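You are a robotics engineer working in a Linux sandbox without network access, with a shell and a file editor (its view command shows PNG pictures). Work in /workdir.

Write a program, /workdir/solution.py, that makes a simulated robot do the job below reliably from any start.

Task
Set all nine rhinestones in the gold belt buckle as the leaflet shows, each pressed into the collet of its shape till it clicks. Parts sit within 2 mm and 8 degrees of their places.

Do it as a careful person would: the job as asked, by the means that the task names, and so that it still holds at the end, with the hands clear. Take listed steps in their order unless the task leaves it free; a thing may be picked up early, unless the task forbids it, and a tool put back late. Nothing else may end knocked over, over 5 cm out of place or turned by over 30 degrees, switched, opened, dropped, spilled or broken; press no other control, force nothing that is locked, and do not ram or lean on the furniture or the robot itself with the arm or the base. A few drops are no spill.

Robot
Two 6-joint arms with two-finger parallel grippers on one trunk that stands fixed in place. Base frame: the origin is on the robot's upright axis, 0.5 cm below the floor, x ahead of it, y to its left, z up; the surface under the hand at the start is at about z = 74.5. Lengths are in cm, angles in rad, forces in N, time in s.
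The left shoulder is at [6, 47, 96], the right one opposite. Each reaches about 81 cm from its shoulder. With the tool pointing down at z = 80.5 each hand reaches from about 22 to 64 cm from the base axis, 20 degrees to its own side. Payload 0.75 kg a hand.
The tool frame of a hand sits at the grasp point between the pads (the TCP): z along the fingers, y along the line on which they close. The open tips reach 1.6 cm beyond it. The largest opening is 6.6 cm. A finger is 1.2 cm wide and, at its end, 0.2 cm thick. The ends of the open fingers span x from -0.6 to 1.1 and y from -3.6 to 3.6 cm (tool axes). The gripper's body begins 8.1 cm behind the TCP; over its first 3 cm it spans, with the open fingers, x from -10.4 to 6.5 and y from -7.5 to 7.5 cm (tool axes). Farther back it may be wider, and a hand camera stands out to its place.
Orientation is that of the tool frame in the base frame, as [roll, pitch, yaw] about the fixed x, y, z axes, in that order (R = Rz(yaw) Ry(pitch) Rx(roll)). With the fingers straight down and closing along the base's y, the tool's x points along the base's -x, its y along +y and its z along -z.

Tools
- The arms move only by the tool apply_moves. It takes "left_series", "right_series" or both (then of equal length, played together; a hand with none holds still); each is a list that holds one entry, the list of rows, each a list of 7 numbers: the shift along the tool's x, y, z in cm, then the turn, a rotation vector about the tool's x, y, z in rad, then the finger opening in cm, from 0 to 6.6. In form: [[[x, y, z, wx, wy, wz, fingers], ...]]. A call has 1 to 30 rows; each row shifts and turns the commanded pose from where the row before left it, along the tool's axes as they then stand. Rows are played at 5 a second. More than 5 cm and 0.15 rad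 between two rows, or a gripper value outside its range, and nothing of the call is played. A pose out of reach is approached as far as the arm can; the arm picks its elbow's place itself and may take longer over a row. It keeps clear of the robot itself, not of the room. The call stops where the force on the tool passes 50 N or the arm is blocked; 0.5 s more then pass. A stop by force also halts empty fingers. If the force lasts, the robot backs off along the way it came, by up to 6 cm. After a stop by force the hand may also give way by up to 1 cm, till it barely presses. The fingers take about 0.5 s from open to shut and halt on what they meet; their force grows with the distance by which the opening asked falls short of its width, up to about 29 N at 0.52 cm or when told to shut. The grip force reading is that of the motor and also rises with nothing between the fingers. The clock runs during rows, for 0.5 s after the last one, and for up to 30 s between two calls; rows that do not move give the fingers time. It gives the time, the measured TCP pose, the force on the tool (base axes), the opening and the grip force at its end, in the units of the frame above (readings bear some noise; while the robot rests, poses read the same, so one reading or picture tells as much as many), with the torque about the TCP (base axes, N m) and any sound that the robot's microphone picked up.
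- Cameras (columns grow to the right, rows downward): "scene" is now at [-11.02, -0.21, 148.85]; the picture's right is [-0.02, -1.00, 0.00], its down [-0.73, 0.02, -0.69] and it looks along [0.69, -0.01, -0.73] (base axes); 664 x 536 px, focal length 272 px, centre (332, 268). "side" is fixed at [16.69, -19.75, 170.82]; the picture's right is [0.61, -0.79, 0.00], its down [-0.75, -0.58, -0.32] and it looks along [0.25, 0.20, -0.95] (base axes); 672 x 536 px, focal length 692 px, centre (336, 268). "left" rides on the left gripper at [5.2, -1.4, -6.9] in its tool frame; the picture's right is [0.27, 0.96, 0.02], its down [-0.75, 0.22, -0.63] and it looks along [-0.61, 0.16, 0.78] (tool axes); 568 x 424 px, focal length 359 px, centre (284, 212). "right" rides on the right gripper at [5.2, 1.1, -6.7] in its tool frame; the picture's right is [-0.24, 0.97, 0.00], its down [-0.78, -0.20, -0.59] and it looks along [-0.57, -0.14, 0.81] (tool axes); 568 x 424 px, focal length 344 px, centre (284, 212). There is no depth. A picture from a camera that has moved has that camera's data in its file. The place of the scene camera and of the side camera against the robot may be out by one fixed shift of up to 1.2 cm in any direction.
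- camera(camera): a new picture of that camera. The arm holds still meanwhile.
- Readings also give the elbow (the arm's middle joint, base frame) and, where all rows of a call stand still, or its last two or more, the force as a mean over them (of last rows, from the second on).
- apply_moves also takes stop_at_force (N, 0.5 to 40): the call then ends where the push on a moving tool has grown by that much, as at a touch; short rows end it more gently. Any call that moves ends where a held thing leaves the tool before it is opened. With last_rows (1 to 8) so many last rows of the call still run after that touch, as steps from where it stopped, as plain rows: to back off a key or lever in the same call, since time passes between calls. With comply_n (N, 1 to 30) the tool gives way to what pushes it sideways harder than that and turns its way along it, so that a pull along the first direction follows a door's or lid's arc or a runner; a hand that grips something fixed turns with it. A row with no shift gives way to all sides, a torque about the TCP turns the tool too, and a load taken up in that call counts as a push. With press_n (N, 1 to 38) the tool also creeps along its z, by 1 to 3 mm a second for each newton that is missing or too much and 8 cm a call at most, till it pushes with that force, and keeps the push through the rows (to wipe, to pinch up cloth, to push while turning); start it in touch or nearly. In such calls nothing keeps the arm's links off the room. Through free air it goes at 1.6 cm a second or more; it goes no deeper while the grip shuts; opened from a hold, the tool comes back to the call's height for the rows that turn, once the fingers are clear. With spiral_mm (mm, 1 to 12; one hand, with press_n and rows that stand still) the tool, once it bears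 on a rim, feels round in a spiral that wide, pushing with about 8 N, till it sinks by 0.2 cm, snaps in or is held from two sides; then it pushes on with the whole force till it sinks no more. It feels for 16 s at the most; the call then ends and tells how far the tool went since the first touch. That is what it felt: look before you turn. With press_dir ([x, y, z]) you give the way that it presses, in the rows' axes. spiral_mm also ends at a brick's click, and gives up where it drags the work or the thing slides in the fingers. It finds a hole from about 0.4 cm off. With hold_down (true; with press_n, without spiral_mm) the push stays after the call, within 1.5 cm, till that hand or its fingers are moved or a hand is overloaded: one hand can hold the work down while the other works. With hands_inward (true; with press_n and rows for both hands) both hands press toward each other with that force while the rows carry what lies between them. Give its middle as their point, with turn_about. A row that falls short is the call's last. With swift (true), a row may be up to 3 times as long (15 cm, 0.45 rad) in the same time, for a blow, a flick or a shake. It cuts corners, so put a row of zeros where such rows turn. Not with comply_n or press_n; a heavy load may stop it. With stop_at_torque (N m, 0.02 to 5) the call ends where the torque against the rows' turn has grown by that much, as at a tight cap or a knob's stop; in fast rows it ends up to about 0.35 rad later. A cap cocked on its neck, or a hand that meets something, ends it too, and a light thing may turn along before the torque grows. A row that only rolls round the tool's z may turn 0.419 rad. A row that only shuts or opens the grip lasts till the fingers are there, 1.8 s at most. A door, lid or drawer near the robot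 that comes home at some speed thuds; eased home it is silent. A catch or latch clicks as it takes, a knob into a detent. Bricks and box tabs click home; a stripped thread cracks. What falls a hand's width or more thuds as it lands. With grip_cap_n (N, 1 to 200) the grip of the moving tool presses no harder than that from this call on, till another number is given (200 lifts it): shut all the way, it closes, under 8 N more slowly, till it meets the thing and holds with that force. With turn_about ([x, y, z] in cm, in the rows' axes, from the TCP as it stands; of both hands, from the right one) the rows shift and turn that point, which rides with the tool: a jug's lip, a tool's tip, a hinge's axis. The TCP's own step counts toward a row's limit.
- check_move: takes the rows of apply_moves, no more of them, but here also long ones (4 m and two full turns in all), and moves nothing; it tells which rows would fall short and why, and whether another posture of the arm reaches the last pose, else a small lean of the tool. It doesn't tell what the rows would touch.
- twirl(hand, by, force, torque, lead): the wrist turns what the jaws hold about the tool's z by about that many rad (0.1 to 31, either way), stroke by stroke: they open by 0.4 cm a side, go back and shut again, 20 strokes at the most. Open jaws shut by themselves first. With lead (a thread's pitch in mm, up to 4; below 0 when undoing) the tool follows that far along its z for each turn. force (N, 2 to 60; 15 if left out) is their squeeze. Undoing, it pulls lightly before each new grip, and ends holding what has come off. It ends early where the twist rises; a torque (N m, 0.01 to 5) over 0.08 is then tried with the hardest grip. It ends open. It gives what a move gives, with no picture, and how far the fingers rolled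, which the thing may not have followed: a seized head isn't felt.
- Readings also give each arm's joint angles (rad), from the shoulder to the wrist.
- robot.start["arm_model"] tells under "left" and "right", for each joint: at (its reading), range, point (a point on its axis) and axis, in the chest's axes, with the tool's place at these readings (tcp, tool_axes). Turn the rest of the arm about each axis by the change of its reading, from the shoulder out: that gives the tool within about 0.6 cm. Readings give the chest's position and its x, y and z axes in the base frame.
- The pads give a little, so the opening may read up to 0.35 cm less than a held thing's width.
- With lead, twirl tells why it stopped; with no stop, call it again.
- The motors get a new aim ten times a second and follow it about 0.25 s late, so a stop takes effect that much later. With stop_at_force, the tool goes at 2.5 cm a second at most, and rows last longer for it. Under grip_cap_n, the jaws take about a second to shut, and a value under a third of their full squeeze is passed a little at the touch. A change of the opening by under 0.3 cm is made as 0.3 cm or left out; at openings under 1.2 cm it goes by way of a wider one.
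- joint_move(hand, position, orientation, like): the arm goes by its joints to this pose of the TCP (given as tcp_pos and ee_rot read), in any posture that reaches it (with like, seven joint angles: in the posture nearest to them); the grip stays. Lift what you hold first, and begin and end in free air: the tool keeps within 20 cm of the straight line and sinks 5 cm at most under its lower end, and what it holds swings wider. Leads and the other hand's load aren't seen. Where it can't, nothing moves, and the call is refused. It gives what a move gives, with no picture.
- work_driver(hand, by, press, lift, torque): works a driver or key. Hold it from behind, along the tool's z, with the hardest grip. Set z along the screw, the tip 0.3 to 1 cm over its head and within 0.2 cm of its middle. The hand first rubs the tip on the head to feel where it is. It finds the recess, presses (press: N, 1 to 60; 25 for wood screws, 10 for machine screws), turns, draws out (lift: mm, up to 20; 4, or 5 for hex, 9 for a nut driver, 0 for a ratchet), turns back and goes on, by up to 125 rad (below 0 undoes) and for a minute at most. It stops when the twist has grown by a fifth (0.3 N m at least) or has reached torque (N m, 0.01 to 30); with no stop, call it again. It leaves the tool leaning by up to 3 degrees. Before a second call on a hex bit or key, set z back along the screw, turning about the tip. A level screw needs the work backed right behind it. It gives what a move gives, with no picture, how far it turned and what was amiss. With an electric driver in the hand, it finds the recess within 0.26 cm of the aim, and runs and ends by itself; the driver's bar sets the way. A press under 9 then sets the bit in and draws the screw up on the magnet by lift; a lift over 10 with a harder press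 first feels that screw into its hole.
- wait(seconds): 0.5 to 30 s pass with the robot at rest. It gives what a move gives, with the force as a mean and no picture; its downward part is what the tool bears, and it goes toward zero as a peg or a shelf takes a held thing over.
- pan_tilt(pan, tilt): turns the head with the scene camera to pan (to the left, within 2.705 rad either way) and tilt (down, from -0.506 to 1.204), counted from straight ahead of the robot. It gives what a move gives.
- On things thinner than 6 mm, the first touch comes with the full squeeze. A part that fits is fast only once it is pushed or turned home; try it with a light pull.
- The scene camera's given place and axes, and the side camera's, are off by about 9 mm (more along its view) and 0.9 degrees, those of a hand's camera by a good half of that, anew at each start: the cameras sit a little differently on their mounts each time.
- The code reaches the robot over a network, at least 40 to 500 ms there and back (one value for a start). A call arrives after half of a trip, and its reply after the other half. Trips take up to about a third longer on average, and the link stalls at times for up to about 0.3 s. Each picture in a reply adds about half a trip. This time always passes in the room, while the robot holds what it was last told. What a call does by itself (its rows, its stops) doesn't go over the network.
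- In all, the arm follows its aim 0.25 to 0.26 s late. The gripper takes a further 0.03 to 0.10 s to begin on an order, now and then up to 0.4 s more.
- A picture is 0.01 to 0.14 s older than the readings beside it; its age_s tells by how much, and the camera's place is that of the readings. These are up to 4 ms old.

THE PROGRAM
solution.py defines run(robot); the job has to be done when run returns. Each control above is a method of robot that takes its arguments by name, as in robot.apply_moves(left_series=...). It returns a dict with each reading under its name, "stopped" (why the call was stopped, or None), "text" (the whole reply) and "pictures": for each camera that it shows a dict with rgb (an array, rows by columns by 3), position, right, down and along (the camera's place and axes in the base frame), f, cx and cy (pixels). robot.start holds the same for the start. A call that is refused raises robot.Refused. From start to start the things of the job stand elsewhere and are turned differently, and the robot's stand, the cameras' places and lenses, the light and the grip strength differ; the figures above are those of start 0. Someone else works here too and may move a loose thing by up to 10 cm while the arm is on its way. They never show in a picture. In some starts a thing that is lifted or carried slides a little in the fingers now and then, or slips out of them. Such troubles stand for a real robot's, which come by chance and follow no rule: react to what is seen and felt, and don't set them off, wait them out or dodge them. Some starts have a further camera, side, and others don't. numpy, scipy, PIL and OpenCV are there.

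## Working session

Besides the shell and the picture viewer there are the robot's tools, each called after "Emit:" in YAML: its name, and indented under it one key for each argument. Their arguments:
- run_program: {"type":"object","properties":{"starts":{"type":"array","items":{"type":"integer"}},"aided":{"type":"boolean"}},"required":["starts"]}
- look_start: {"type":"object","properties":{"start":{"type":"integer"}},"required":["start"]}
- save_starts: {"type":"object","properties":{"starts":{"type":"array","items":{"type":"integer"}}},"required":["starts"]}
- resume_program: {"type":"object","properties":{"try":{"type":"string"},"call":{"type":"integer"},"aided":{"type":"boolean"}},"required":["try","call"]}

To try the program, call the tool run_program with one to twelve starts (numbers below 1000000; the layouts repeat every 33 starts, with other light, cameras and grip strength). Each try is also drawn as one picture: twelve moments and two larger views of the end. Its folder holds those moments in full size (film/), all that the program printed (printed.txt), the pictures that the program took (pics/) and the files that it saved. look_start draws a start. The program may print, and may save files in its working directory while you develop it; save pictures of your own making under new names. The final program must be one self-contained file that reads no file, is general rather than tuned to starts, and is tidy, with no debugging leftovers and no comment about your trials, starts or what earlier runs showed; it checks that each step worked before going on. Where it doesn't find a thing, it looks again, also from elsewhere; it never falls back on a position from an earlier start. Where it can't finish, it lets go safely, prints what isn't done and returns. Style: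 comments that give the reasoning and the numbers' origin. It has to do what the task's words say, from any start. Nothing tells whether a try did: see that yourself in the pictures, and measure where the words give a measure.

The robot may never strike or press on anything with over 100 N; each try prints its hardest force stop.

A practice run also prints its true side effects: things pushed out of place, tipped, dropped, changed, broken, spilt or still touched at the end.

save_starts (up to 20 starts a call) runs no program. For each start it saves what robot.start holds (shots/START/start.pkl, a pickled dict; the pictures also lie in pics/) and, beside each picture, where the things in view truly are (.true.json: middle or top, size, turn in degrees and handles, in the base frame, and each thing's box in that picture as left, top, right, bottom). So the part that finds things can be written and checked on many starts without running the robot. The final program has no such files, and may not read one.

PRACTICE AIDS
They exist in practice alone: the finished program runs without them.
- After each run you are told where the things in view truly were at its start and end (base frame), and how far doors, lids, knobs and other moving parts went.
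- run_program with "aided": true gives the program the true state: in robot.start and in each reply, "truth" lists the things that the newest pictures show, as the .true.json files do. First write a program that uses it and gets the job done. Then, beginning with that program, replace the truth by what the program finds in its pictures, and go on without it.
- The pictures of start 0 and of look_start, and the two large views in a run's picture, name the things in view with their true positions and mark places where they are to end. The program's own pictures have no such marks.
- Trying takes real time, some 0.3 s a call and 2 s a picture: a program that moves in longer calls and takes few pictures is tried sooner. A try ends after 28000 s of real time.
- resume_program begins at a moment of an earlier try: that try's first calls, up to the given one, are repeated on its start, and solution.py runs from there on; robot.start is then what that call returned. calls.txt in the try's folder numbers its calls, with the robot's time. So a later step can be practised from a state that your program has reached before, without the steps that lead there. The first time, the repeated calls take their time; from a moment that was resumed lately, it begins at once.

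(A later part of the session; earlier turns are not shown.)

View /workdir/dev/m.png

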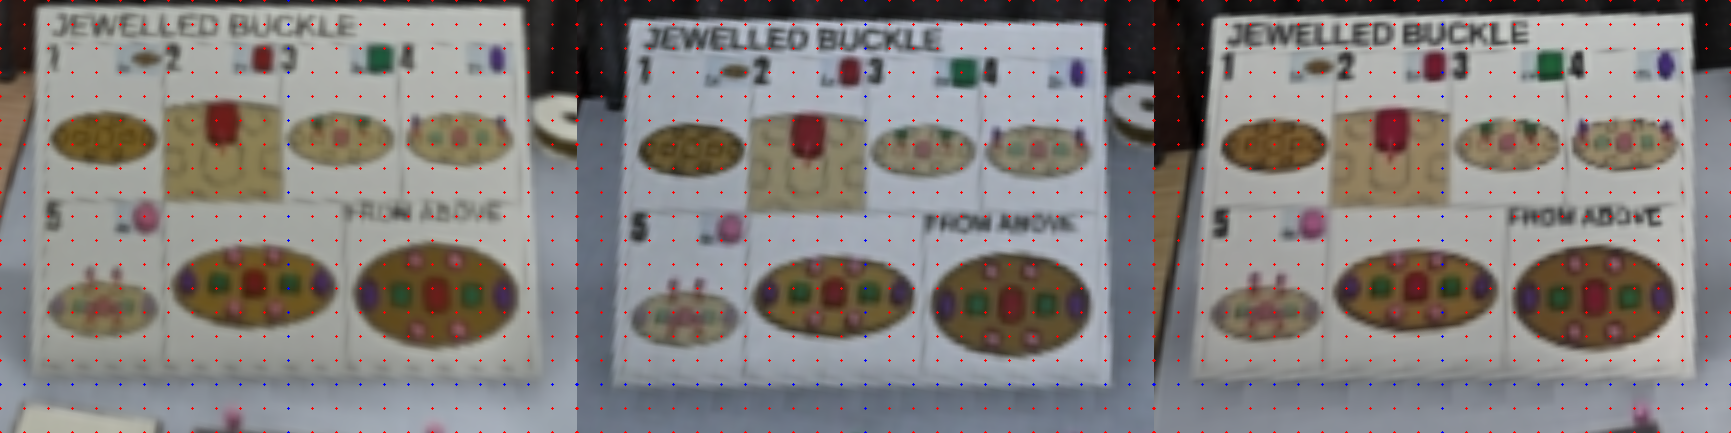

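```bash
cd /workdir && ls -la . src dev runs shots | head -150 && cat src/10_geometry.py
```

```text
.:
total 40
drwxr-xr-x  8 agent agent 4096 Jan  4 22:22 .
drwxr-xr-x 22 root  root  4096 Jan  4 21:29 ..
drwxr-xr-x  2 agent agent 4096 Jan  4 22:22 dev
drwxr-xr-x  2 agent agent 4096 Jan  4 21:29 pics
drwxr-xr-x 11 agent agent 4096 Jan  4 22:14 runs
drwxr-xr-x 22 agent agent 4096 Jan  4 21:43 shots
-rw-r--r--  1 agent agent 5283 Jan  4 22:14 solution.py
drwxr-xr-x  2 agent agent 4096 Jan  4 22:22 src
drwxr-xr-x  3 agent agent 4096 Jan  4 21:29 start0

dev:
total 124364
drwxr-xr-x 2 agent agent     4096 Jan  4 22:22 .
drwxr-xr-x 8 agent agent     4096 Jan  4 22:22 ..
-rw-r--r-- 1 agent agent      756 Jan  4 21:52 a1.py
-rw-r--r-- 1 agent agent     1773 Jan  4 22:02 a2.py
-rw-r--r-- 1 agent agent     3926 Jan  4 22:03 a3.py
-rw-r--r-- 1 agent agent     1840 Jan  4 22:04 a4.py
-rw-r--r-- 1 agent agent      892 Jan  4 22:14 a5.py
-rw-r--r-- 1 agent agent     2759 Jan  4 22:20 a6.py
-rw-r--r-- 1 agent agent     2846 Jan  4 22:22 a7.py
-rw-r--r-- 1 agent agent     1121 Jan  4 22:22 a8.py
-rw-r--r-- 1 agent agent     3774 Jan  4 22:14 base.py
-rw-r--r-- 1 agent agent     1489 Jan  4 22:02 bm.py
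-rw-r--r-- 1 agent agent     1679 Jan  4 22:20 cal.pkl
-rw-r--r-- 1 agent agent     1509 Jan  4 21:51 e1.py
-rw-r--r-- 1 agent agent     2068 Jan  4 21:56 e2.py
-rw-r--r-- 1 agent agent     1509 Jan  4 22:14 e3.py
-rw-r--r-- 1 agent agent     1106 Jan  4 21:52 kin.py
-rw-r--r-- 1 agent agent  3605021 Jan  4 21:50 leaf.png
-rw-r--r-- 1 agent agent   812126 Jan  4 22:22 m.png
-rw-r--r-- 1 agent agent      554 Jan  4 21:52 mont.py
-rw-r--r-- 1 agent agent  3191452 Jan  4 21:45 scenes0.png
-rw-r--r-- 1 agent agent  3243972 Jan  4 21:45 scenes1.png
-rw-r--r-- 1 agent agent  3150426 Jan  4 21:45 scenes2.png
-rw-r--r-- 1 agent agent      996 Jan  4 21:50 survey.py
-rw-r--r-- 1 agent agent 63884869 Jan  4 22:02 views.pkl
-rw-r--r-- 1 agent agent 49365725 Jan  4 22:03 views2.pkl

runs:
total 44
drwxr-xr-x 11 agent agent 4096 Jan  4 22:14 .
drwxr-xr-x  8 agent agent 4096 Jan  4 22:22 ..
drwxr-xr-x  3 agent agent 4096 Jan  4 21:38 001_start0
drwxr-xr-x  4 agent agent 4096 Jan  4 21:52 003_start1
drwxr-xr-x  4 agent agent 4096 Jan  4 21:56 004_start6
drwxr-xr-x  4 agent agent 4096 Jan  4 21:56 004_start9
drwxr-xr-x  4 agent agent 4096 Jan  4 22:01 005_start6
drwxr-xr-x  4 agent agent 4096 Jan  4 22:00 005_start9
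drwxr-xr-x  4 agent agent 4096 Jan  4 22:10 006_start6
drwxr-xr-x  4 agent agent 4096 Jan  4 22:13 007_start6
drwxr-xr-x  4 agent agent 4096 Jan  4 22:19 008_start9

shots:
total 88
drwxr-xr-x 22 agent agent 4096 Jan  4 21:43 .
drwxr-xr-x  8 agent agent 4096 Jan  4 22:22 ..
drwxr-xr-x  3 agent agent 4096 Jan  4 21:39 0
drwxr-xr-x  3 agent agent 4096 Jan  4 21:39 1
drwxr-xr-x  3 agent agent 4096 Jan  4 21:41 10
drwxr-xr-x  3 agent agent 4096 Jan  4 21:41 11
drwxr-xr-x  3 agent agent 4096 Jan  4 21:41 12
drwxr-xr-x  3 agent agent 4096 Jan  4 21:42 13
drwxr-xr-x  3 agent agent 4096 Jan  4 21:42 14
drwxr-xr-x  3 agent agent 4096 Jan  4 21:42 15
drwxr-xr-x  3 agent agent 4096 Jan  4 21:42 16
drwxr-xr-x  3 agent agent 4096 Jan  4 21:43 17
drwxr-xr-x  3 agent agent 4096 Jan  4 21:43 18
drwxr-xr-x  3 agent agent 4096 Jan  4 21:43 19
drwxr-xr-x  3 agent agent 4096 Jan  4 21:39 2
drwxr-xr-x  3 agent agent 4096 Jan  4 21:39 3
drwxr-xr-x  3 agent agent 4096 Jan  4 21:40 4
drwxr-xr-x  3 agent agent 4096 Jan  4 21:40 5
drwxr-xr-x  3 agent agent 4096 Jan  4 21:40 6
drwxr-xr-x  3 agent agent 4096 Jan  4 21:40 7
drwxr-xr-x  3 agent agent 4096 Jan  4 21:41 8
drwxr-xr-x  3 agent agent 4096 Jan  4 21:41 9

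src:
total 20
drwxr-xr-x 2 agent agent 4096 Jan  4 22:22 .
drwxr-xr-x 8 agent agent 4096 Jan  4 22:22 ..
-rw-r--r-- 1 agent agent 3548 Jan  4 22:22 10_geometry.py
-rw-r--r-- 1 agent agent 3179 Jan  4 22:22 30_picture.py
-rw-r--r-- 1 agent agent 3777 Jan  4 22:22 50_stonefit.py
import itertools

import cv2
import numpy as np
from scipy.ndimage import map_coordinates
from scipy.optimize import least_squares
from scipy.spatial.transform import Rotation

# ---------------------------------------------------------------------------
# Poses are 4 x 4 matrices; lengths are in cm, angles in rad.
# ---------------------------------------------------------------------------


def shift(x=0.0, y=0.0, z=0.0):
    pose = np.eye(4)
    pose[:3, 3] = x, y, z
    return pose


def about(axis, angle):
    """A turn about the axis 0, 1 or 2."""
    i, j = (axis + 1) % 3, (axis + 2) % 3
    pose = np.eye(4)
    pose[i, i] = pose[j, j] = np.cos(angle)
    pose[j, i] = np.sin(angle)
    pose[i, j] = -pose[j, i]
    return pose


def as_pose(vector):
    """Six numbers, a shift and a rotation vector, as a pose."""
    pose = shift(*vector[:3])
    pose[:3, :3] = cv2.Rodrigues(np.array(vector[3:], float))[0]
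    return pose


def as_vector(pose):
    return np.r_[pose[:3, 3], Rotation.from_matrix(pose[:3, :3]).as_rotvec()]


def inverse(pose):
    back = np.eye(4)
    back[:3, :3] = pose[:3, :3].T
    back[:3, 3] = -pose[:3, 3] @ pose[:3, :3]
    return back


def carry(pose, points):
    return np.asarray(points, float) @ pose[:3, :3].T + pose[:3, 3]


def unit(vectors):
    return vectors / np.maximum(np.linalg.norm(vectors, axis=-1, keepdims=True), 1e-9)


def at_height(points, z):
    points = np.asarray(points, float)
    return np.concatenate([points, np.full(points.shape[:-1] + (1,), z)], axis=-1)


def tilt_of(pose):
    return np.arccos(np.clip(pose[2, 2], -1, 1))


def yaw_of(pose):
    return np.arctan2(pose[1, 0], pose[0, 0])


def apart(a, b):
    """The level distance between two points."""
    return np.hypot(a[0] - b[0], a[1] - b[1])


def pointing(heading, lean):
    """The tool's turn with its x (the camera's side) toward heading and the
    fingers pointing down, leaning toward that side by lean."""
    return about(2, heading) @ about(0, np.pi) @ about(1, lean)


# ---------------------------------------------------------------------------
# The arm's links, as robot.start["arm_model"] gives them. The six joints are
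# counted the right arm's way round for both arms.
# ---------------------------------------------------------------------------

SHOULDER = {"left": np.array([6.0, 47.0, 96.0]), "right": np.array([6.0, -47.0, 96.0])}
UPPER_ARM, FOREARM, HAND = 30.58, 30.0, 20.0
CRANK = 0.1957  # the elbow sits this far round from the upper arm's own line


def forward(side, q):
    upper = about(2, q[0]) @ about(1, q[1] + CRANK)
    elbow = SHOULDER[side] + UPPER_ARM * upper[:3, 2]
    wrist = shift(*elbow) @ about(2, q[0]) @ about(1, q[1] + q[2]) @ shift(z=FOREARM)
    return wrist @ about(2, q[3]) @ about(1, q[4]) @ about(2, q[5]) @ shift(z=HAND)


def joints_for(side, tool):
    """The elbow-up, wrist-down joint angles for a tool pose; None if too far."""
    wrist = tool[:3, 3] - HAND * tool[:3, 2] - SHOULDER[side]
    span = np.linalg.norm(wrist)
    cosine = (span ** 2 - UPPER_ARM ** 2 - FOREARM ** 2) / (2 * UPPER_ARM * FOREARM)
    if abs(cosine) > 1:
        return None
    bend = np.arccos(cosine)
    waist = np.arctan2(wrist[1], wrist[0])
    upper = np.arccos(wrist[2] / span) - np.arctan2(FOREARM * np.sin(bend), UPPER_ARM + FOREARM * cosine)
    m = (about(2, waist) @ about(1, upper + bend)).T @ tool
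    return np.array([waist, upper - CRANK, bend + CRANK, np.arctan2(m[1, 2], m[0, 2]),
                     tilt_of(m), np.arctan2(m[2, 1], -m[2, 0])])
```

```bash
cd /workdir && cat src/30_picture.py src/50_stonefit.py dev/base.py
```

```text
# ---------------------------------------------------------------------------
# Pictures
# ---------------------------------------------------------------------------


def sample(image, pixels, order=1):
    """The image's values at pixels (..., 2); zero outside it."""
    return map_coordinates(image, [pixels[..., 1], pixels[..., 0]], order=order)


def disc(radius):
    return cv2.getStructuringElement(cv2.MORPH_ELLIPSE, (2 * radius + 1, 2 * radius + 1))


def colour_cast(rgb):
    """A camera's gain per colour, from the near-grey pixels (table, block, paper)."""
    pixels = rgb[::3, ::3].reshape(-1, 3).astype(np.float32)
    top = pixels.max(1)
    grey = pixels[(pixels.min(1) > 0.7 * top) & (top > 50) & (top < 245)]
    if len(grey) < 100:
        return np.ones(3, np.float32)
    return np.median(grey / grey.mean(1, keepdims=True), axis=0)


class Picture:
    """A white-balanced picture and the pose of its camera (right, down, along)."""

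    def __init__(self, data, cast):
        self.rgb = cv2.GaussianBlur(np.asarray(data["rgb"], np.float32) / cast, (0, 0), 0.6)
        self.hue, self.saturation, self.value = cv2.split(cv2.cvtColor(self.rgb, cv2.COLOR_RGB2HSV))
        self.f = data["f"]
        self.centre = np.array([data["cx"], data["cy"]]) - 0.5  # a pixel's middle is its index
        self.pose = shift(*data["position"])
        axes = np.array([data["right"], data["down"], data["along"]]).T
        self.pose[:3, :3] = Rotation.from_matrix(axes).as_matrix()
        self.fingers = np.zeros(self.hue.shape, np.uint8)  # where either finger shows
        self.near_finger = self.fingers.copy()  # the one that can hide a held stone
        self.tool = None  # a hand camera's tool pose

    def project(self, points):
        local = carry(inverse(self.pose), points)
        return local[..., :2] / np.maximum(local[..., 2:], 0.2) * self.f + self.centre

    def rays(self, pixels):
        return unit(at_height((pixels - self.centre) / self.f, 1.0) @ self.pose[:3, :3].T)

    def on_level(self, pixels, z):
        """Where the rays through pixels meet the level z (far away if they don't)."""
        rays = self.rays(pixels)
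        return self.pose[:3, 3] + rays * (z - self.pose[2, 3]) / np.minimum(rays[..., 2:], -1e-3)

    def pixels_per_cm(self, point):
        return self.f / max(carry(inverse(self.pose), point)[2], 0.2)

    def plan(self, image, frame, half, step):
        """The image laid out on the x-y plane of frame, rows along its y."""
        x, y = np.meshgrid(*(np.arange(-round(h / step), round(h / step) + 1) * step for h in half))
        pixels = self.project(carry(frame, at_height(np.dstack([x, y]), 0.0)))
        return cv2.remap(image.astype(np.float32), pixels.astype(np.float32), None, cv2.INTER_LINEAR)

    def coloured(self, hue, within, saturation):
        off = np.abs((self.hue - hue + 180) % 360 - 180)
        # Under 14 grey levels of colour, the hue of a dark pixel is only grain.
        strong = (self.saturation > saturation) & (self.saturation * self.value > 14)
        return ((off < within) & strong).astype(np.uint8)

    def gold(self):
        return self.coloured(43, 17, 0.45)


# ---------------------------------------------------------------------------
# A stone's pose from its outline
# ---------------------------------------------------------------------------


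def blobs(picture, kind):
    """The patches of a kind's colour, as (middle pixel, area, pixels)."""
    mask = cv2.morphologyEx(picture.coloured(*kind.colour), cv2.MORPH_OPEN, np.ones((2, 2)))
    # Highlights split a stone's colour, so patches two pixels apart count as one.
    count, labels, boxes, _ = cv2.connectedComponentsWithStats(cv2.dilate(mask, disc(1)))
    found = []
    for label in range(1, count):
        x, y, width, height, _ = boxes[label]
        box = np.s_[y:y + height, x:x + width]
        rows, columns = np.nonzero((labels[box] == label) & (mask[box] > 0))
        rows, columns = rows + y, columns + x
        if kind.saturation[0] < np.percentile(picture.saturation[rows, columns], 75) < kind.saturation[1]:
            pixels = np.c_[columns, rows]
            found.append((pixels.mean(0), len(pixels), pixels))
    return found


def outline_of(picture, pixels, hidden):
    """Sub-pixel points on a patch's rim, leaving out what borders on hidden."""
    hull = cv2.convexHull(pixels.astype(np.int32))[:, 0].astype(float)
    hull = np.r_[hull, hull[:1]]
    run = np.r_[0, np.cumsum(np.linalg.norm(np.diff(hull, axis=0), axis=1))]
    steps = np.linspace(0, run[-1], 72, endpoint=False)
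    points = np.c_[np.interp(steps, run, hull[:, 0]), np.interp(steps, run, hull[:, 1])]
    normals = unit(np.roll(points, -2, 0) - np.roll(points, 2, 0))[:, ::-1] * [1, -1]
    # The colour mask is good to two pixels; the edge is where the colour changes fastest.
    offsets = np.arange(-3.0, 3.01, 0.125)
    line = points[:, None] + normals[:, None] * offsets[:, None]
    colour = np.dstack([sample(picture.rgb[..., c], line) for c in range(3)])
    change = colour[:, 12:] - colour[:, :-12]
    # Facets differ in brightness and the rim in colour, so brightness counts less.
    strength = np.linalg.norm(change - 0.7 * change.mean(2, keepdims=True), axis=2)
    best = strength.argmax(1)
    points = points + normals * offsets[6:-6][best, None]
    clear = sample(1.0 - hidden, points + 2 * normals) > 0.99
    return points[clear & (best > 0) & (best < strength.shape[1] - 1) & (strength.max(1) > 5)]


def outline_errors(corners, picture, outline):
    """How far (pixels) each outline point lies outside the picture of a convex body."""
    hull = picture.project(corners)
    hull = hull[cv2.convexHull(hull.astype(np.float32), returnPoints=False)[:, 0]]
    normals = unit(np.roll(hull, -1, 0) - hull)[:, ::-1] * [1, -1]
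    return (outline @ normals.T - (hull * normals).sum(1)).max(1)


def fit_stone(corners, sights, guess, spread):
    """The pose at which the corners show the outlines of sights [(picture, outline)].
    spread tells how far it may be from guess: three shifts and three turns about
    the stone's middle, in base axes. Gives the pose and the mean misfit in pixels."""
    middle = shift(*carry(guess, corners.mean(0)))
    spread = np.asarray(spread, float)

    def pose_at(x):
        return middle @ as_pose(x * spread) @ inverse(middle) @ guess

    def errors(x):
        placed = carry(pose_at(x), corners)
        off = np.concatenate([outline_errors(placed, *sight) for sight in sights])
        # Beyond a pixel, a point is more likely a facet's edge: its pull fades.
        return np.r_[np.sign(off) * np.sqrt(np.log1p(off ** 2)), x]

    result = least_squares(errors, np.zeros(6), method="lm", max_nfev=210, ftol=1e-4)
    placed = carry(pose_at(result.x), corners)
    off = np.concatenate([outline_errors(placed, *sight) for sight in sights])
    return pose_at(result.x), np.minimum(np.abs(off), 3).mean()


import numpy as np, cv2, pickle, time
from scipy.spatial.transform import Rotation as Rot
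np.set_printoptions(precision=3, suppress=True, linewidth=200)
LOG=[]
def rec(name,r,**kw):
    d={k:v for k,v in r.items() if k!='pictures'}
    d['pictures']={c:dict(p) for c,p in r.get('pictures',{}).items()}
    d['call']=name; d.update(kw); LOG.append(d); return r
def save():
    pickle.dump(LOG,open('log.pkl','wb'))
def pose(r,h):
    return np.array(r[h+'_tcp_pos']),Rot.from_euler('xyz',r[h+'_ee_rot']).as_matrix()
def toolR(head,lean):
    # head: azimuth of tool x; lean>0: fingers point toward tool x side
    x=np.array([np.cos(head),np.sin(head),0]); z=np.array([0,0,-1.]); y=np.cross(z,x)
    return np.c_[x,y,z]@Rot.from_rotvec([0,lean,0]).as_matrix()
class Arm:
    def __init__(s,robot,h):
        s.robot=robot;s.h=h;s.p,s.R=pose(robot.start,h);s.cp,s.cR=s.p.copy(),s.R.copy();s.g=6.6
    def rows(s,p,R,g,step=3.0,n=None):
        w=Rot.from_matrix(s.cR.T@R).as_rotvec(); d=p-s.cp
        n=n or max(1,int(np.ceil(max(np.linalg.norm(d)/step,np.linalg.norm(w)/0.14))))
        out=[]; p0,R0=s.cp.copy(),s.cR.copy()
        for i in range(n):
            k=(i+1)/n; sh=(s.cR.T@(p0+k*d-s.cp)).round(2); tu=Rot.from_matrix(s.cR.T@R0@Rot.from_rotvec(w*k).as_matrix()).as_rotvec().round(3)
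            out.append([float(v) for v in [*sh,*tu,g]]); s.cp=s.cp+s.cR@sh; s.cR=s.cR@Rot.from_rotvec(tu).as_matrix()
        s.g=g
        return out
    def go(s,p=None,R=None,g=None,step=3.0,n=None,tail=0,**kw):
        p=s.cp if p is None else np.array(p,float); R=s.cR if R is None else R; g=s.g if g is None else g
        rows=s.rows(p,R,g,step,n)+[[0,0,0,0,0,0,g]]*tail
        for i in range(0,len(rows),30):
            r=rec('move',s.robot.apply_moves(**{s.h+'_series':[rows[i:i+30]]},**kw),cp=s.cp.copy(),cR=s.cR.copy(),hand=s.h)
        s.p,s.R=pose(r,s.h); s.r=r
        if r['stopped']: print('STOP',r['stopped'])
        return r
SIDE={'left':1,'right':-1}
CT=np.array([[0,0,1],[0,1,0],[-1,0,0.]])
def rx(a): c,s=np.cos(a),np.sin(a); return np.array([[1,0,0],[0,c,-s],[0,s,c]])
def ry(a): c,s=np.cos(a),np.sin(a); return np.array([[c,0,s],[0,1,0],[-s,0,c]])
def rz(a): c,s=np.cos(a),np.sin(a); return np.array([[c,-s,0],[s,c,0],[0,0,1]])
UP,FO,HA,OFF=30.58,30.0,20.0,0.1957
def fk(h,q):
    A=rz(q[0]); F=A@ry(q[1]+q[2]-np.pi/2); R=F@rx(q[3])@ry(q[4])@rx(q[5])@CT
    return np.array([6,47*SIDE[h],96.])+UP*A@ry(q[1]+OFF)[:,2]+FO*F[:,0]+HA*R[:,2],R
def ik(h,p,R):
    w=p-HA*R[:,2]-[6,47*SIDE[h],96.]; d=np.linalg.norm(w)
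    c=(d*d-UP*UP-FO*FO)/(2*UP*FO)
    if abs(c)>1: return None
    b=np.arccos(c); q0=np.arctan2(w[1],w[0])
    q1=np.arccos(w[2]/d)-np.arctan2(FO*np.sin(b),UP+FO*c)-OFF; q2=b+OFF
    M=(rz(q0)@ry(q1+q2-np.pi/2)).T@R@CT.T
    return np.array([q0,q1,q2,np.arctan2(M[1,0],-M[2,0]),np.arccos(M[0,0]),np.arctan2(M[0,1],M[0,2])])
def ok(q): return q is not None and q[1]<1.17 and q[2]>0.45 and 0.25<q[4]<2.15 and abs(q[5])<2.95 and abs(q[3])<1.5
def jgo(A,p,R,g=None):
    q0=ik(A.h,A.cp,A.cR);q1=ik(A.h,np.array(p,float),R); g=A.g if g is None else g
    n=int(np.ceil(max(np.abs(q1-q0)[3:].sum()/0.12+np.abs(q1-q0)[:3].sum()/0.1,np.linalg.norm(p-A.cp)/3,1)))
    rows=[]
    for i in range(n): rows+=A.rows(*fk(A.h,q0+(q1-q0)*(i+1)/n),g,step=4.9)
    for i in range(0,len(rows),30):
        r=rec('move',A.robot.apply_moves(**{A.h+'_series':[rows[i:i+30]]}),cp=A.cp.copy(),cR=A.cR.copy(),hand=A.h)
        if r['stopped']: print('STOP',r['stopped'])
    A.p,A.R=pose(r,A.h);A.r=r
    return r
def find(tr,name): return [t for t in tr if name in t['name']]
def snap(A,cam=None,**kw):
    return rec('cam',A.robot.camera(camera=cam or A.h),hand=A.h,p=A.p,R=A.R,g=A.r[A.h+'_opening'],q=A.r[A.h+'_joint angles'],cp=A.cp.copy(),cR=A.cR.copy(),**kw)
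```

```bash
cd /workdir && cat dev/bm.py dev/a2.py dev/a3.py dev/a6.py dev/a7.py dev/mont.py
```

```text
import cv2,numpy as np,pickle
from scipy.spatial.transform import Rotation as Rot
from scipy.optimize import least_squares,minimize
from scipy.ndimage import map_coordinates as mc
np.set_printoptions(precision=3, suppress=True, linewidth=200)
def rz(a): c,s=np.cos(a),np.sin(a); return np.array([[c,-s,0],[s,c,0],[0,0,1]])
def proj(p,R,t,P):
    Q=P@R.T+t; return Q[:,:2]/Q[:,2:]*p['f']+[p['cx']-.5,p['cy']-.5]
def gold(im):
    f=im.astype(np.float32); return (np.minimum(f[...,0],f[...,1]*1.25)-f[...,2]>.45*f[...,0])&(f[...,0]>55)
def octa(a,b,c): return np.array([[a,b-c],[a-c,b],[c-a,b],[-a,b-c],[-a,c-b],[c-a,-b],[a-c,-b],[a,c-b]])
def dens(P,d=.12):
    o=[]
    for a,b in zip(P,np.roll(P,-1,0)):
        n=max(1,int(round(np.linalg.norm(b-a)/d))); o+=[a+(b-a)*(i+.5)/n for i in range(n)]
    return np.array(o)
def rect(p,R,t,z=0,ppc=100,ext=(8.5,5.3)):
    u,v=np.meshgrid(np.arange(-ext[0],ext[0],1/ppc),np.arange(ext[1],-ext[1],-1/ppc))
    uv=proj(p,R,t,np.c_[u.ravel(),v.ravel(),0*u.ravel()+z]).astype(np.float32).reshape(*u.shape,2)
    return cv2.remap(p['rgb'],uv,None,cv2.INTER_CUBIC)
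def views(run):
    L=pickle.load(open(f'runs/{run}/log.pkl','rb'))
    b=[t for t in L[0]['truth'] if 'buckle' in t['name']][0]
    for r in L:
        if r.get('tag')=='buckle':
            p=r['pictures'][r['hand']]; C=Rot.from_matrix(np.array([p['right'],p['down'],p['along']])).as_matrix()
            yield r,p,C@rz(np.radians(b['yaw'])),C@(np.array(b['centre'])-p['position']),b
import sys; sys.path.insert(0,'dev')
from bm import *
a=np.arange(12)*np.pi/6; ci=np.c_[np.cos(a),np.sin(a)]
pl=[octa(1.15,1.65,.5)]+[octa(1,1,.3)+[s*3.3,0] for s in(1,-1)]+[ci*[.8,1.4]+[s*6.2,0] for s in(1,-1)]+[ci*.8+[s*2,r*3] for s in(1,-1) for r in (1,-1)]
P=np.vstack([dens(x) for x in pl]); P=np.c_[P,0*P[:,0]+.15]
a=np.linspace(0,2*np.pi,200,endpoint=False); E=np.c_[8*np.cos(a),4.83*np.sin(a),0*a]
out=[]
for run in ('005_start6','005_start9'):
  for r,p,R0,t0,b in views(run):
    s=b['size'][0]/16
    g=gold(p['rgb']); g=cv2.morphologyEx(g.astype(np.uint8),cv2.MORPH_CLOSE,np.ones((5,5)))
    cs,_=cv2.findContours(g,cv2.RETR_EXTERNAL,cv2.CHAIN_APPROX_NONE); m=np.zeros_like(g); cv2.drawContours(m,[max(cs,key=cv2.contourArea)],0,1,-1)
    l=np.log(p['rgb'][...,:2].astype(np.float32).mean(2)+20); l=cv2.GaussianBlur(l,(0,0),.8)
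    e=np.minimum(np.hypot(cv2.Sobel(l,-1,1,0),cv2.Sobel(l,-1,0,1)),.6)*cv2.erode(m,np.ones((11,11)))
    x=np.zeros(6)
    def pose(x): return R0@Rot.from_rotvec(x[3:]/8).as_matrix(),t0/s+x[:3]
    for sg,we in ((14,0),(7,1),(3.5,3),(2,3)):
        mb=cv2.GaussianBlur(m.astype(np.float32),(0,0),sg); eb=cv2.GaussianBlur(e,(0,0),sg)
        def f(x):
            R,t=pose(x); S=lambda I,Q: mc(I,proj(p,R,t,Q).T[::-1],order=1,mode='nearest').mean()
            k=1+sg*.006
            return -(S(mb,E/k)-S(mb,E*k))*(1 if sg>5 else .2)-we*S(eb,P)+.003*(x@x)
        x=minimize(f,x,method='BFGS',options=dict(eps=1e-3,maxiter=40)).x
    out.append((run,r,*pose(x),s,b))
pickle.dump(out,open('dev/views.pkl','wb'))
ims=[rect(r['pictures'][r['hand']],R,t,.15,18) for _,r,R,t,s,b in out]
cv2.imwrite('dev/m.png',cv2.resize(np.vstack([np.hstack(ims[k*8:k*8+8]) for k in range(11)])[:,:,::-1],None,fx=.6,fy=.6,interpolation=cv2.INTER_AREA))
import sys; sys.path.insert(0,'dev')
from bm import *
from scipy.sparse import lil_matrix
V=pickle.load(open('dev/views.pkl','rb'))
G=dict(ra=1.06,rb=1.54,rc=.5,ga=.87,gc=.2,gu=3.35,nu=6.25,n0=.7,n1=.53,n1v=.68,n2=.15,n2v=1.3,pr=.72,pu=1.85,pv=3.15,H=.33,ch=.06,top=.11,k1=0.,ff=0.,cx=0.,cy=0.)
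K=list(G)
def shapes(g):
    a=np.arange(12)*np.pi/6+np.pi/12; ci=np.c_[np.cos(a),np.sin(a)]*g['pr']
    nv=np.array([[g['n0'],0],[g['n1'],g['n1v']],[g['n2'],g['n2v']],[-g['n2'],g['n2v']],[-g['n1'],g['n1v']]]); nv=np.r_[nv,-nv]
    return [octa(g['ra'],g['rb'],g['rc'])]+[octa(g['ga'],g['ga'],g['gc'])+[s*g['gu'],0] for s in(1,-1)]+[nv+[s*g['nu'],0] for s in(1,-1)]+[ci+[s*g['pu'],r*g['pv']] for s in(1,-1) for r in (1,-1)]
S0=shapes(G); A0=np.vstack(S0);B0=np.vstack([np.roll(x,-1,0) for x in S0])
cnt=np.maximum(1,(np.linalg.norm(B0-A0,axis=1)/.3).astype(int)); idx=np.repeat(np.arange(len(A0)),cnt); fr=np.concatenate([(np.arange(n)+1)/(n+1) for n in cnt])
def sections(g):
    S=shapes(g);A=np.vstack(S)[idx];B=np.vstack([np.roll(x,-1,0) for x in S])[idx]
    T=(B-A)/np.linalg.norm(B-A,axis=1)[:,None]; N=np.c_[T[:,1],-T[:,0],0*fr]; P=np.c_[A+(B-A)*fr[:,None],0*fr]; Z=np.array([0,0,g['H']])
    w=g['ch']+g['top']
    return np.stack([P,P+N*g['ch']+Z,P+N*w+Z,P+N*w],1),np.c_[T,0*fr],N
def pj(p,R,t,P,g):
    Q=P@R.T+t; x=Q[...,:2]/Q[...,2:]; x=x*(1+g['k1']*(x*x).sum(-1,keepdims=True)); return x*p['f']*(1+g['ff'])+[p['cx']-.5+g['cx'],p['cy']-.5+g['cy']]
def measure(p,R,t,g,rng):
    im=p['rgb']; l=cv2.GaussianBlur(im[...,:2].astype(np.float32).mean(2),(0,0),.6)
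    m=cv2.erode(cv2.morphologyEx(gold(im).astype(np.uint8),cv2.MORPH_CLOSE,np.ones((15,15))),np.ones((5,5)))
    E,T,N=sections(g); uv=pj(p,R,t,E,g); tt=pj(p,R,t,E[:,1]+T*.05,g)-uv[:,1]; tt/=np.linalg.norm(tt,axis=1)[:,None]
    n=np.c_[-tt[:,1],tt[:,0]]; n*=np.sign(((uv[:,2]-uv[:,1])*n).sum(1))[:,None]
    d=((uv-uv[:,1:2])*n[:,None]).sum(2); vin=-d[:,0]>3; vout=d[:,3]-d[:,2]>3
    vis=np.c_[vin,vin,vout,vout]&(mc(m,uv.transpose(2,0,1)[::-1],order=0)>0).all(1)[:,None]
    sh=np.arange(-rng,rng+.01,.1); X=uv[:,:,None]+n[:,None,None]*sh[:,None]
    f=lambda X: mc(l,np.moveaxis(X,-1,0)[::-1],order=1)
    gr=(f(X+n[:,None,None]*.7)-f(X-n[:,None,None]*.7))*np.array([-1,1,-1,1])[:,None]
    if rng>2: gr=np.repeat((gr*vis[...,None]).sum(1,keepdims=True),4,1)
    j=gr.argmax(2); vis&=(gr.max(2)>10)&(j>0)&(j<len(sh)-1)
    i,e=np.nonzero(vis); return i,e,n[i],(uv[i,e]*n[i]).sum(1)+sh[j[i,e]]
W=[]
for run,r,R,t,s,b in V:
    p=r['pictures'][r['hand']]; E=sections(G)[0]
    for rng in (7,5,3,1.8):
        i,e,n,o=measure(p,R,t,G,rng)
        if len(i)<60: break
        f=lambda x:(pj(p,R@Rot.from_rotvec(x[3:]).as_matrix(),t+x[:3],E[i,e],G)*n).sum(1)-o
        z=least_squares(f,np.zeros(6),loss='cauchy',f_scale=.7); R=R@Rot.from_rotvec(z.x[3:]).as_matrix(); t=t+z.x[:3]
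    if len(i)>=100 and np.median(abs(z.fun))<.6: W.append([run,r,R,t,s,b])
print(len(W))
for it in range(3):
    M=[measure(w[1]['pictures'][w[1]['hand']],w[2],w[3],G,1.6) for w in W]
    def f(x):
        g=dict(zip(K,x)); E=sections(g)[0]; o=[]
        for k,(w,(i,e,n,ob)) in enumerate(zip(W,M)):
            y=x[len(K)+6*k:][:6]; o.append((pj(w[1]['pictures'][w[1]['hand']],w[2]@Rot.from_rotvec(y[3:]).as_matrix(),w[3]+y[:3],E[i,e],g)*n).sum(1)-ob)
        return np.concatenate(o+[[(g['nu']-6.25)*300]])
    n=sum(len(m[0]) for m in M); sp=lil_matrix((n+1,len(K)+6*len(W))); sp[:,:len(K)]=1; a=0
    for k,m in enumerate(M): sp[a:a+len(m[0]),len(K)+6*k:len(K)+6*k+6]=1; a+=len(m[0])
    z=least_squares(f,np.r_[list(G.values()),np.zeros(6*len(W))],jac_sparsity=sp,loss='soft_l1',f_scale=.3,x_scale='jac',max_nfev=25)
    G=dict(zip(K,z.x))
    for k,w in enumerate(W): y=z.x[len(K)+6*k:][:6]; w[2]=w[2]@Rot.from_rotvec(y[3:]).as_matrix(); w[3]=w[3]+y[:3]
    print(n,np.median(abs(z.fun)),{k:round(float(v),3) for k,v in G.items()})
pickle.dump(W,open('dev/views2.pkl','wb'))
import sys; sys.path.insert(0,'dev')
from bm import *
exec(open('dev/base.py').read())
W=pickle.load(open('dev/views2.pkl','rb'))
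CAL={}
for run in ('005_start6','005_start9'):
  for h in SIDE:
    D=[]
    for w in W:
        if w[0]!=run or w[1]['hand']!=h: continue
        r=w[1];p=r['pictures'][h]; C=Rot.from_matrix(np.array([p['right'],p['down'],p['along']]).T).as_matrix(); b=w[5]
        D.append(dict(q=ik(h,r['p'],r['R']),mR=r['R'].T@C,mt=r['R'].T@(p['position']-r['p']),R=w[2],t=w[3],s=w[4]))
    mR=Rot.from_matrix([d['mR'] for d in D]).mean().as_matrix(); mt=np.mean([d['mt'] for d in D],0)
    def res(x,full=False):
        o=[]
        for d in D:
            q=d['q']; P0,R0=fk(h,q)
            out=rz(q[0])[:,0]; wr=(P0-20*R0[:,2]-[6,47*SIDE[h],96])@out
            F=rz(q[0])@ry(q[1]+q[2]-np.pi/2); g=np.cross(R0[:,2],[0,0,-1])
            dq=x[:6]+np.r_[0,x[17]*(wr-55)/55,x[18]*(F[:,0]@out-1),x[19]*g@F[:,0],x[20]*g@(F@rx(q[3]))[:,1],0]
            P,R=fk(h,q+dq); C=R@Rot.from_rotvec(x[9:12]).as_matrix()@mR; c=P+R@(mt+x[6:9])
            B=rz(np.radians(b['yaw'])+x[15]); 
            o.append(np.r_[c+C@d['t']*d['s']*(1+x[16])-b['centre']-x[12:15],10*Rot.from_matrix(C@d['R']@B.T).as_rotvec()])
        if full: return np.array(o)
        return np.r_[np.ravel(o)/.05,x/sig]
    print(run,h,len(D),'mount',mt,'raw mean',res(np.zeros(21),True).mean(0),'sd',res(np.zeros(21),True).std(0))
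    for sag in (1e-5,):
        sig=np.r_[[.04]*6,[.4]*3,[.01]*3,.04,.04,.05,.006,.05,[sag]*4]
        z=least_squares(res,np.zeros(21),loss='soft_l1',x_scale=sig); x=z.x
        print('  dq',np.degrees(x[:6]).round(1),'mt',x[6:9],'mr',np.degrees(x[9:12]).round(1),'b',x[12:16],'s',x[16].round(3),x[17:],'\n     rms',res(x,True).std(0))
    CAL[run,h]=(x,mt+x[6:9],Rot.from_rotvec(x[9:12]).as_matrix()@mR)
pickle.dump(CAL,open('dev/cal.pkl','wb'))
rows=[]
for run in ('005_start6','005_start9'):
    L=pickle.load(open(f'runs/{run}/log.pkl','rb'))
    row=[]
    for h in SIDE:
        x,mt,mR=CAL[run,h]; print('MOUNT',mt)
        P=[r['pictures'][h] for r in L if r.get('tag')=='buckle' and r['hand']==h]
        im=np.max([cv2.GaussianBlur(p['rgb'],(0,0),.5) for p in P],0)
        for sg in (-1,1):
            X,Z=np.meshgrid(np.arange(-2,2,.01),np.arange(-2,2.2,.01))
            uv=proj(P[0],mR.T,-mR.T@mt,np.c_[X.ravel(),0*X.ravel()+sg*3.3,Z.ravel()]).astype(np.float32).reshape(*X.shape,2)
            t=(255*(cv2.remap(im,uv,None,cv2.INTER_CUBIC)/255)**.6).astype(np.uint8)
            for a in range(0,400,50):
                for b in range(0,420,50): cv2.drawMarker(t,(a,b),(255,0,0) if a!=200 and b!=200 else (0,0,255),0,6)
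            row.append(t)
    rows.append(np.hstack(row))
cv2.imwrite('dev/m.png',np.vstack(rows)[:,:,::-1])
import pickle
for f in ('10_geometry','30_picture','50_stonefit'): exec(open(f'src/{f}.py').read())
np.set_printoptions(precision=3,suppress=True,linewidth=200)
from types import SimpleNamespace as NS
from scipy.sparse import lil_matrix
KS=dict(red=NS(colour=(355,14,.36),saturation=(.64,2)),green=NS(colour=(145,45,.22),saturation=(.4,2)),purple=NS(colour=(270,28,.28),saturation=(.42,2)),pink=NS(colour=(335,24,.22),saturation=(.33,.66)))
CAL=pickle.load(open('dev/cal.pkl','rb')); D={}
for run,size in (('005_start6',16.2),('005_start9',16.5)):
    for r in pickle.load(open(f'runs/{run}/log.pkl','rb')):
        if 'rhine' not in r.get('tag',''): continue
        h=r['hand']; x,mt,mR=CAL[run,h]; d=r['pictures'][h]; P=Picture(d,colour_cast(d['rgb']))
        T=shift(*r['p']);T[:3,:3]=r['R']; M=shift(*mt);M[:3,:3]=mR; P.pose=forward(h,joints_for(h,T)+x[:6])@M
        for t in r['truth']:
            if 'rhine' not in t['name'] or np.linalg.norm(t['centre']-P.pose[:3,3])>19: continue
            k=t['name'].split()[1]; uv=P.project(t['centre'])
            if not (190<uv[0]<380 and 50<uv[1]<300): continue
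            B=[b for b in blobs(P,KS[k]) if np.linalg.norm(b[0]-uv)<25 and b[1]>200]
            if B: D.setdefault((run,h,k,tuple(t['centre']),t['yaw'],size/16.25),[]).append((P,outline_of(P,B[0][2],P.fingers)))
            else: print('miss',k)
def octa(a,b,c): return np.array([[a,b-c],[a-c,b],[c-a,b],[-a,b-c],[-a,c-b],[c-a,-b],[a-c,-b],[a,c-b]])
def nav(a,b,bv,c,cv): n=np.array([[a,0],[b,bv],[c,cv],[-c,cv],[-b,bv]]); return np.r_[n,-n]
def rnd(r): a=np.arange(12)*np.pi/6+np.pi/12; return r*np.c_[np.cos(a),np.sin(a)]
F=dict(red=(octa,[1.04,1.52,.48]),green=(lambda a,c:octa(a,a,c),[.85,.2]),purple=(nav,[.66,.5,.75,.15,1.28]),pink=(rnd,[.68]))
for k,(fn,p0) in F.items():
    G=[(key,s) for key,s in D.items() if key[2]==k and len(s)>1]; n=len(p0)+5
    def corners(p): f=fn(*p[5:]); return np.r_[at_height(f,0),at_height(f,p[0]),at_height(f*p[3],p[1]),at_height(f*p[4],p[2])]
    x0=np.r_[.77,1.03,1.23,.82,.55,p0]
    PS=[fit_stone(corners(x0)*key[5],s,shift(*key[3])@shift(z=-.61)@about(2,np.radians(key[4])),[1,1,1,.001,.001,.3])[0] for key,s in G]
    def f(x):
        return np.concatenate([outline_errors(carry(P@shift(*x[n+4*i:][:3])@about(2,x[n+4*i+3]),corners(x[:n])*key[5]),*si) for i,((key,s),P) in enumerate(zip(G,PS)) for si in s]+[(x[:n]-x0)*10])
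    z=least_squares(f,np.r_[x0,np.zeros(4*len(G))],loss='cauchy',f_scale=.5)
    print(k,len(G),z.x[:n],'misfit',np.minimum(abs(z.fun),3).mean())
    for key,s in G:
        P,m=fit_stone(corners(z.x[:n])*key[5],s,shift(*key[3])@shift(z=-.61)@about(2,np.radians(key[4])),[1,1,1,.2,.2,.3])
        print('   ',key[1],len(s),[len(o) for _,o in s],carry(P,[0,0,.615])-key[3],'yaw %.1f tilt %.1f mis %.2f'%(np.degrees(yaw_of(P))-key[4],np.degrees(tilt_of(P)),m))
import sys,cv2,numpy as np,os
out,cols,sc=sys.argv[1],int(sys.argv[2]),float(sys.argv[3])
ims=[]
for f in sys.argv[4:]:
    i=cv2.imread(f); i=cv2.resize(i,None,fx=sc,fy=sc,interpolation=cv2.INTER_CUBIC if sc>1 else cv2.INTER_AREA)
    cv2.putText(i,os.path.basename(f)[:-4],(3,14),0,.5,(0,255,255),1); ims.append(i)
h=max(i.shape[0] for i in ims);w=max(i.shape[1] for i in ims)
rows=-(-len(ims)//cols); m=np.zeros((rows*h,cols*w,3),np.uint8)
for k,i in enumerate(ims): m[k//cols*h:k//cols*h+i.shape[0],k%cols*w:k%cols*w+i.shape[1]]=i
cv2.imwrite(out,m)
```

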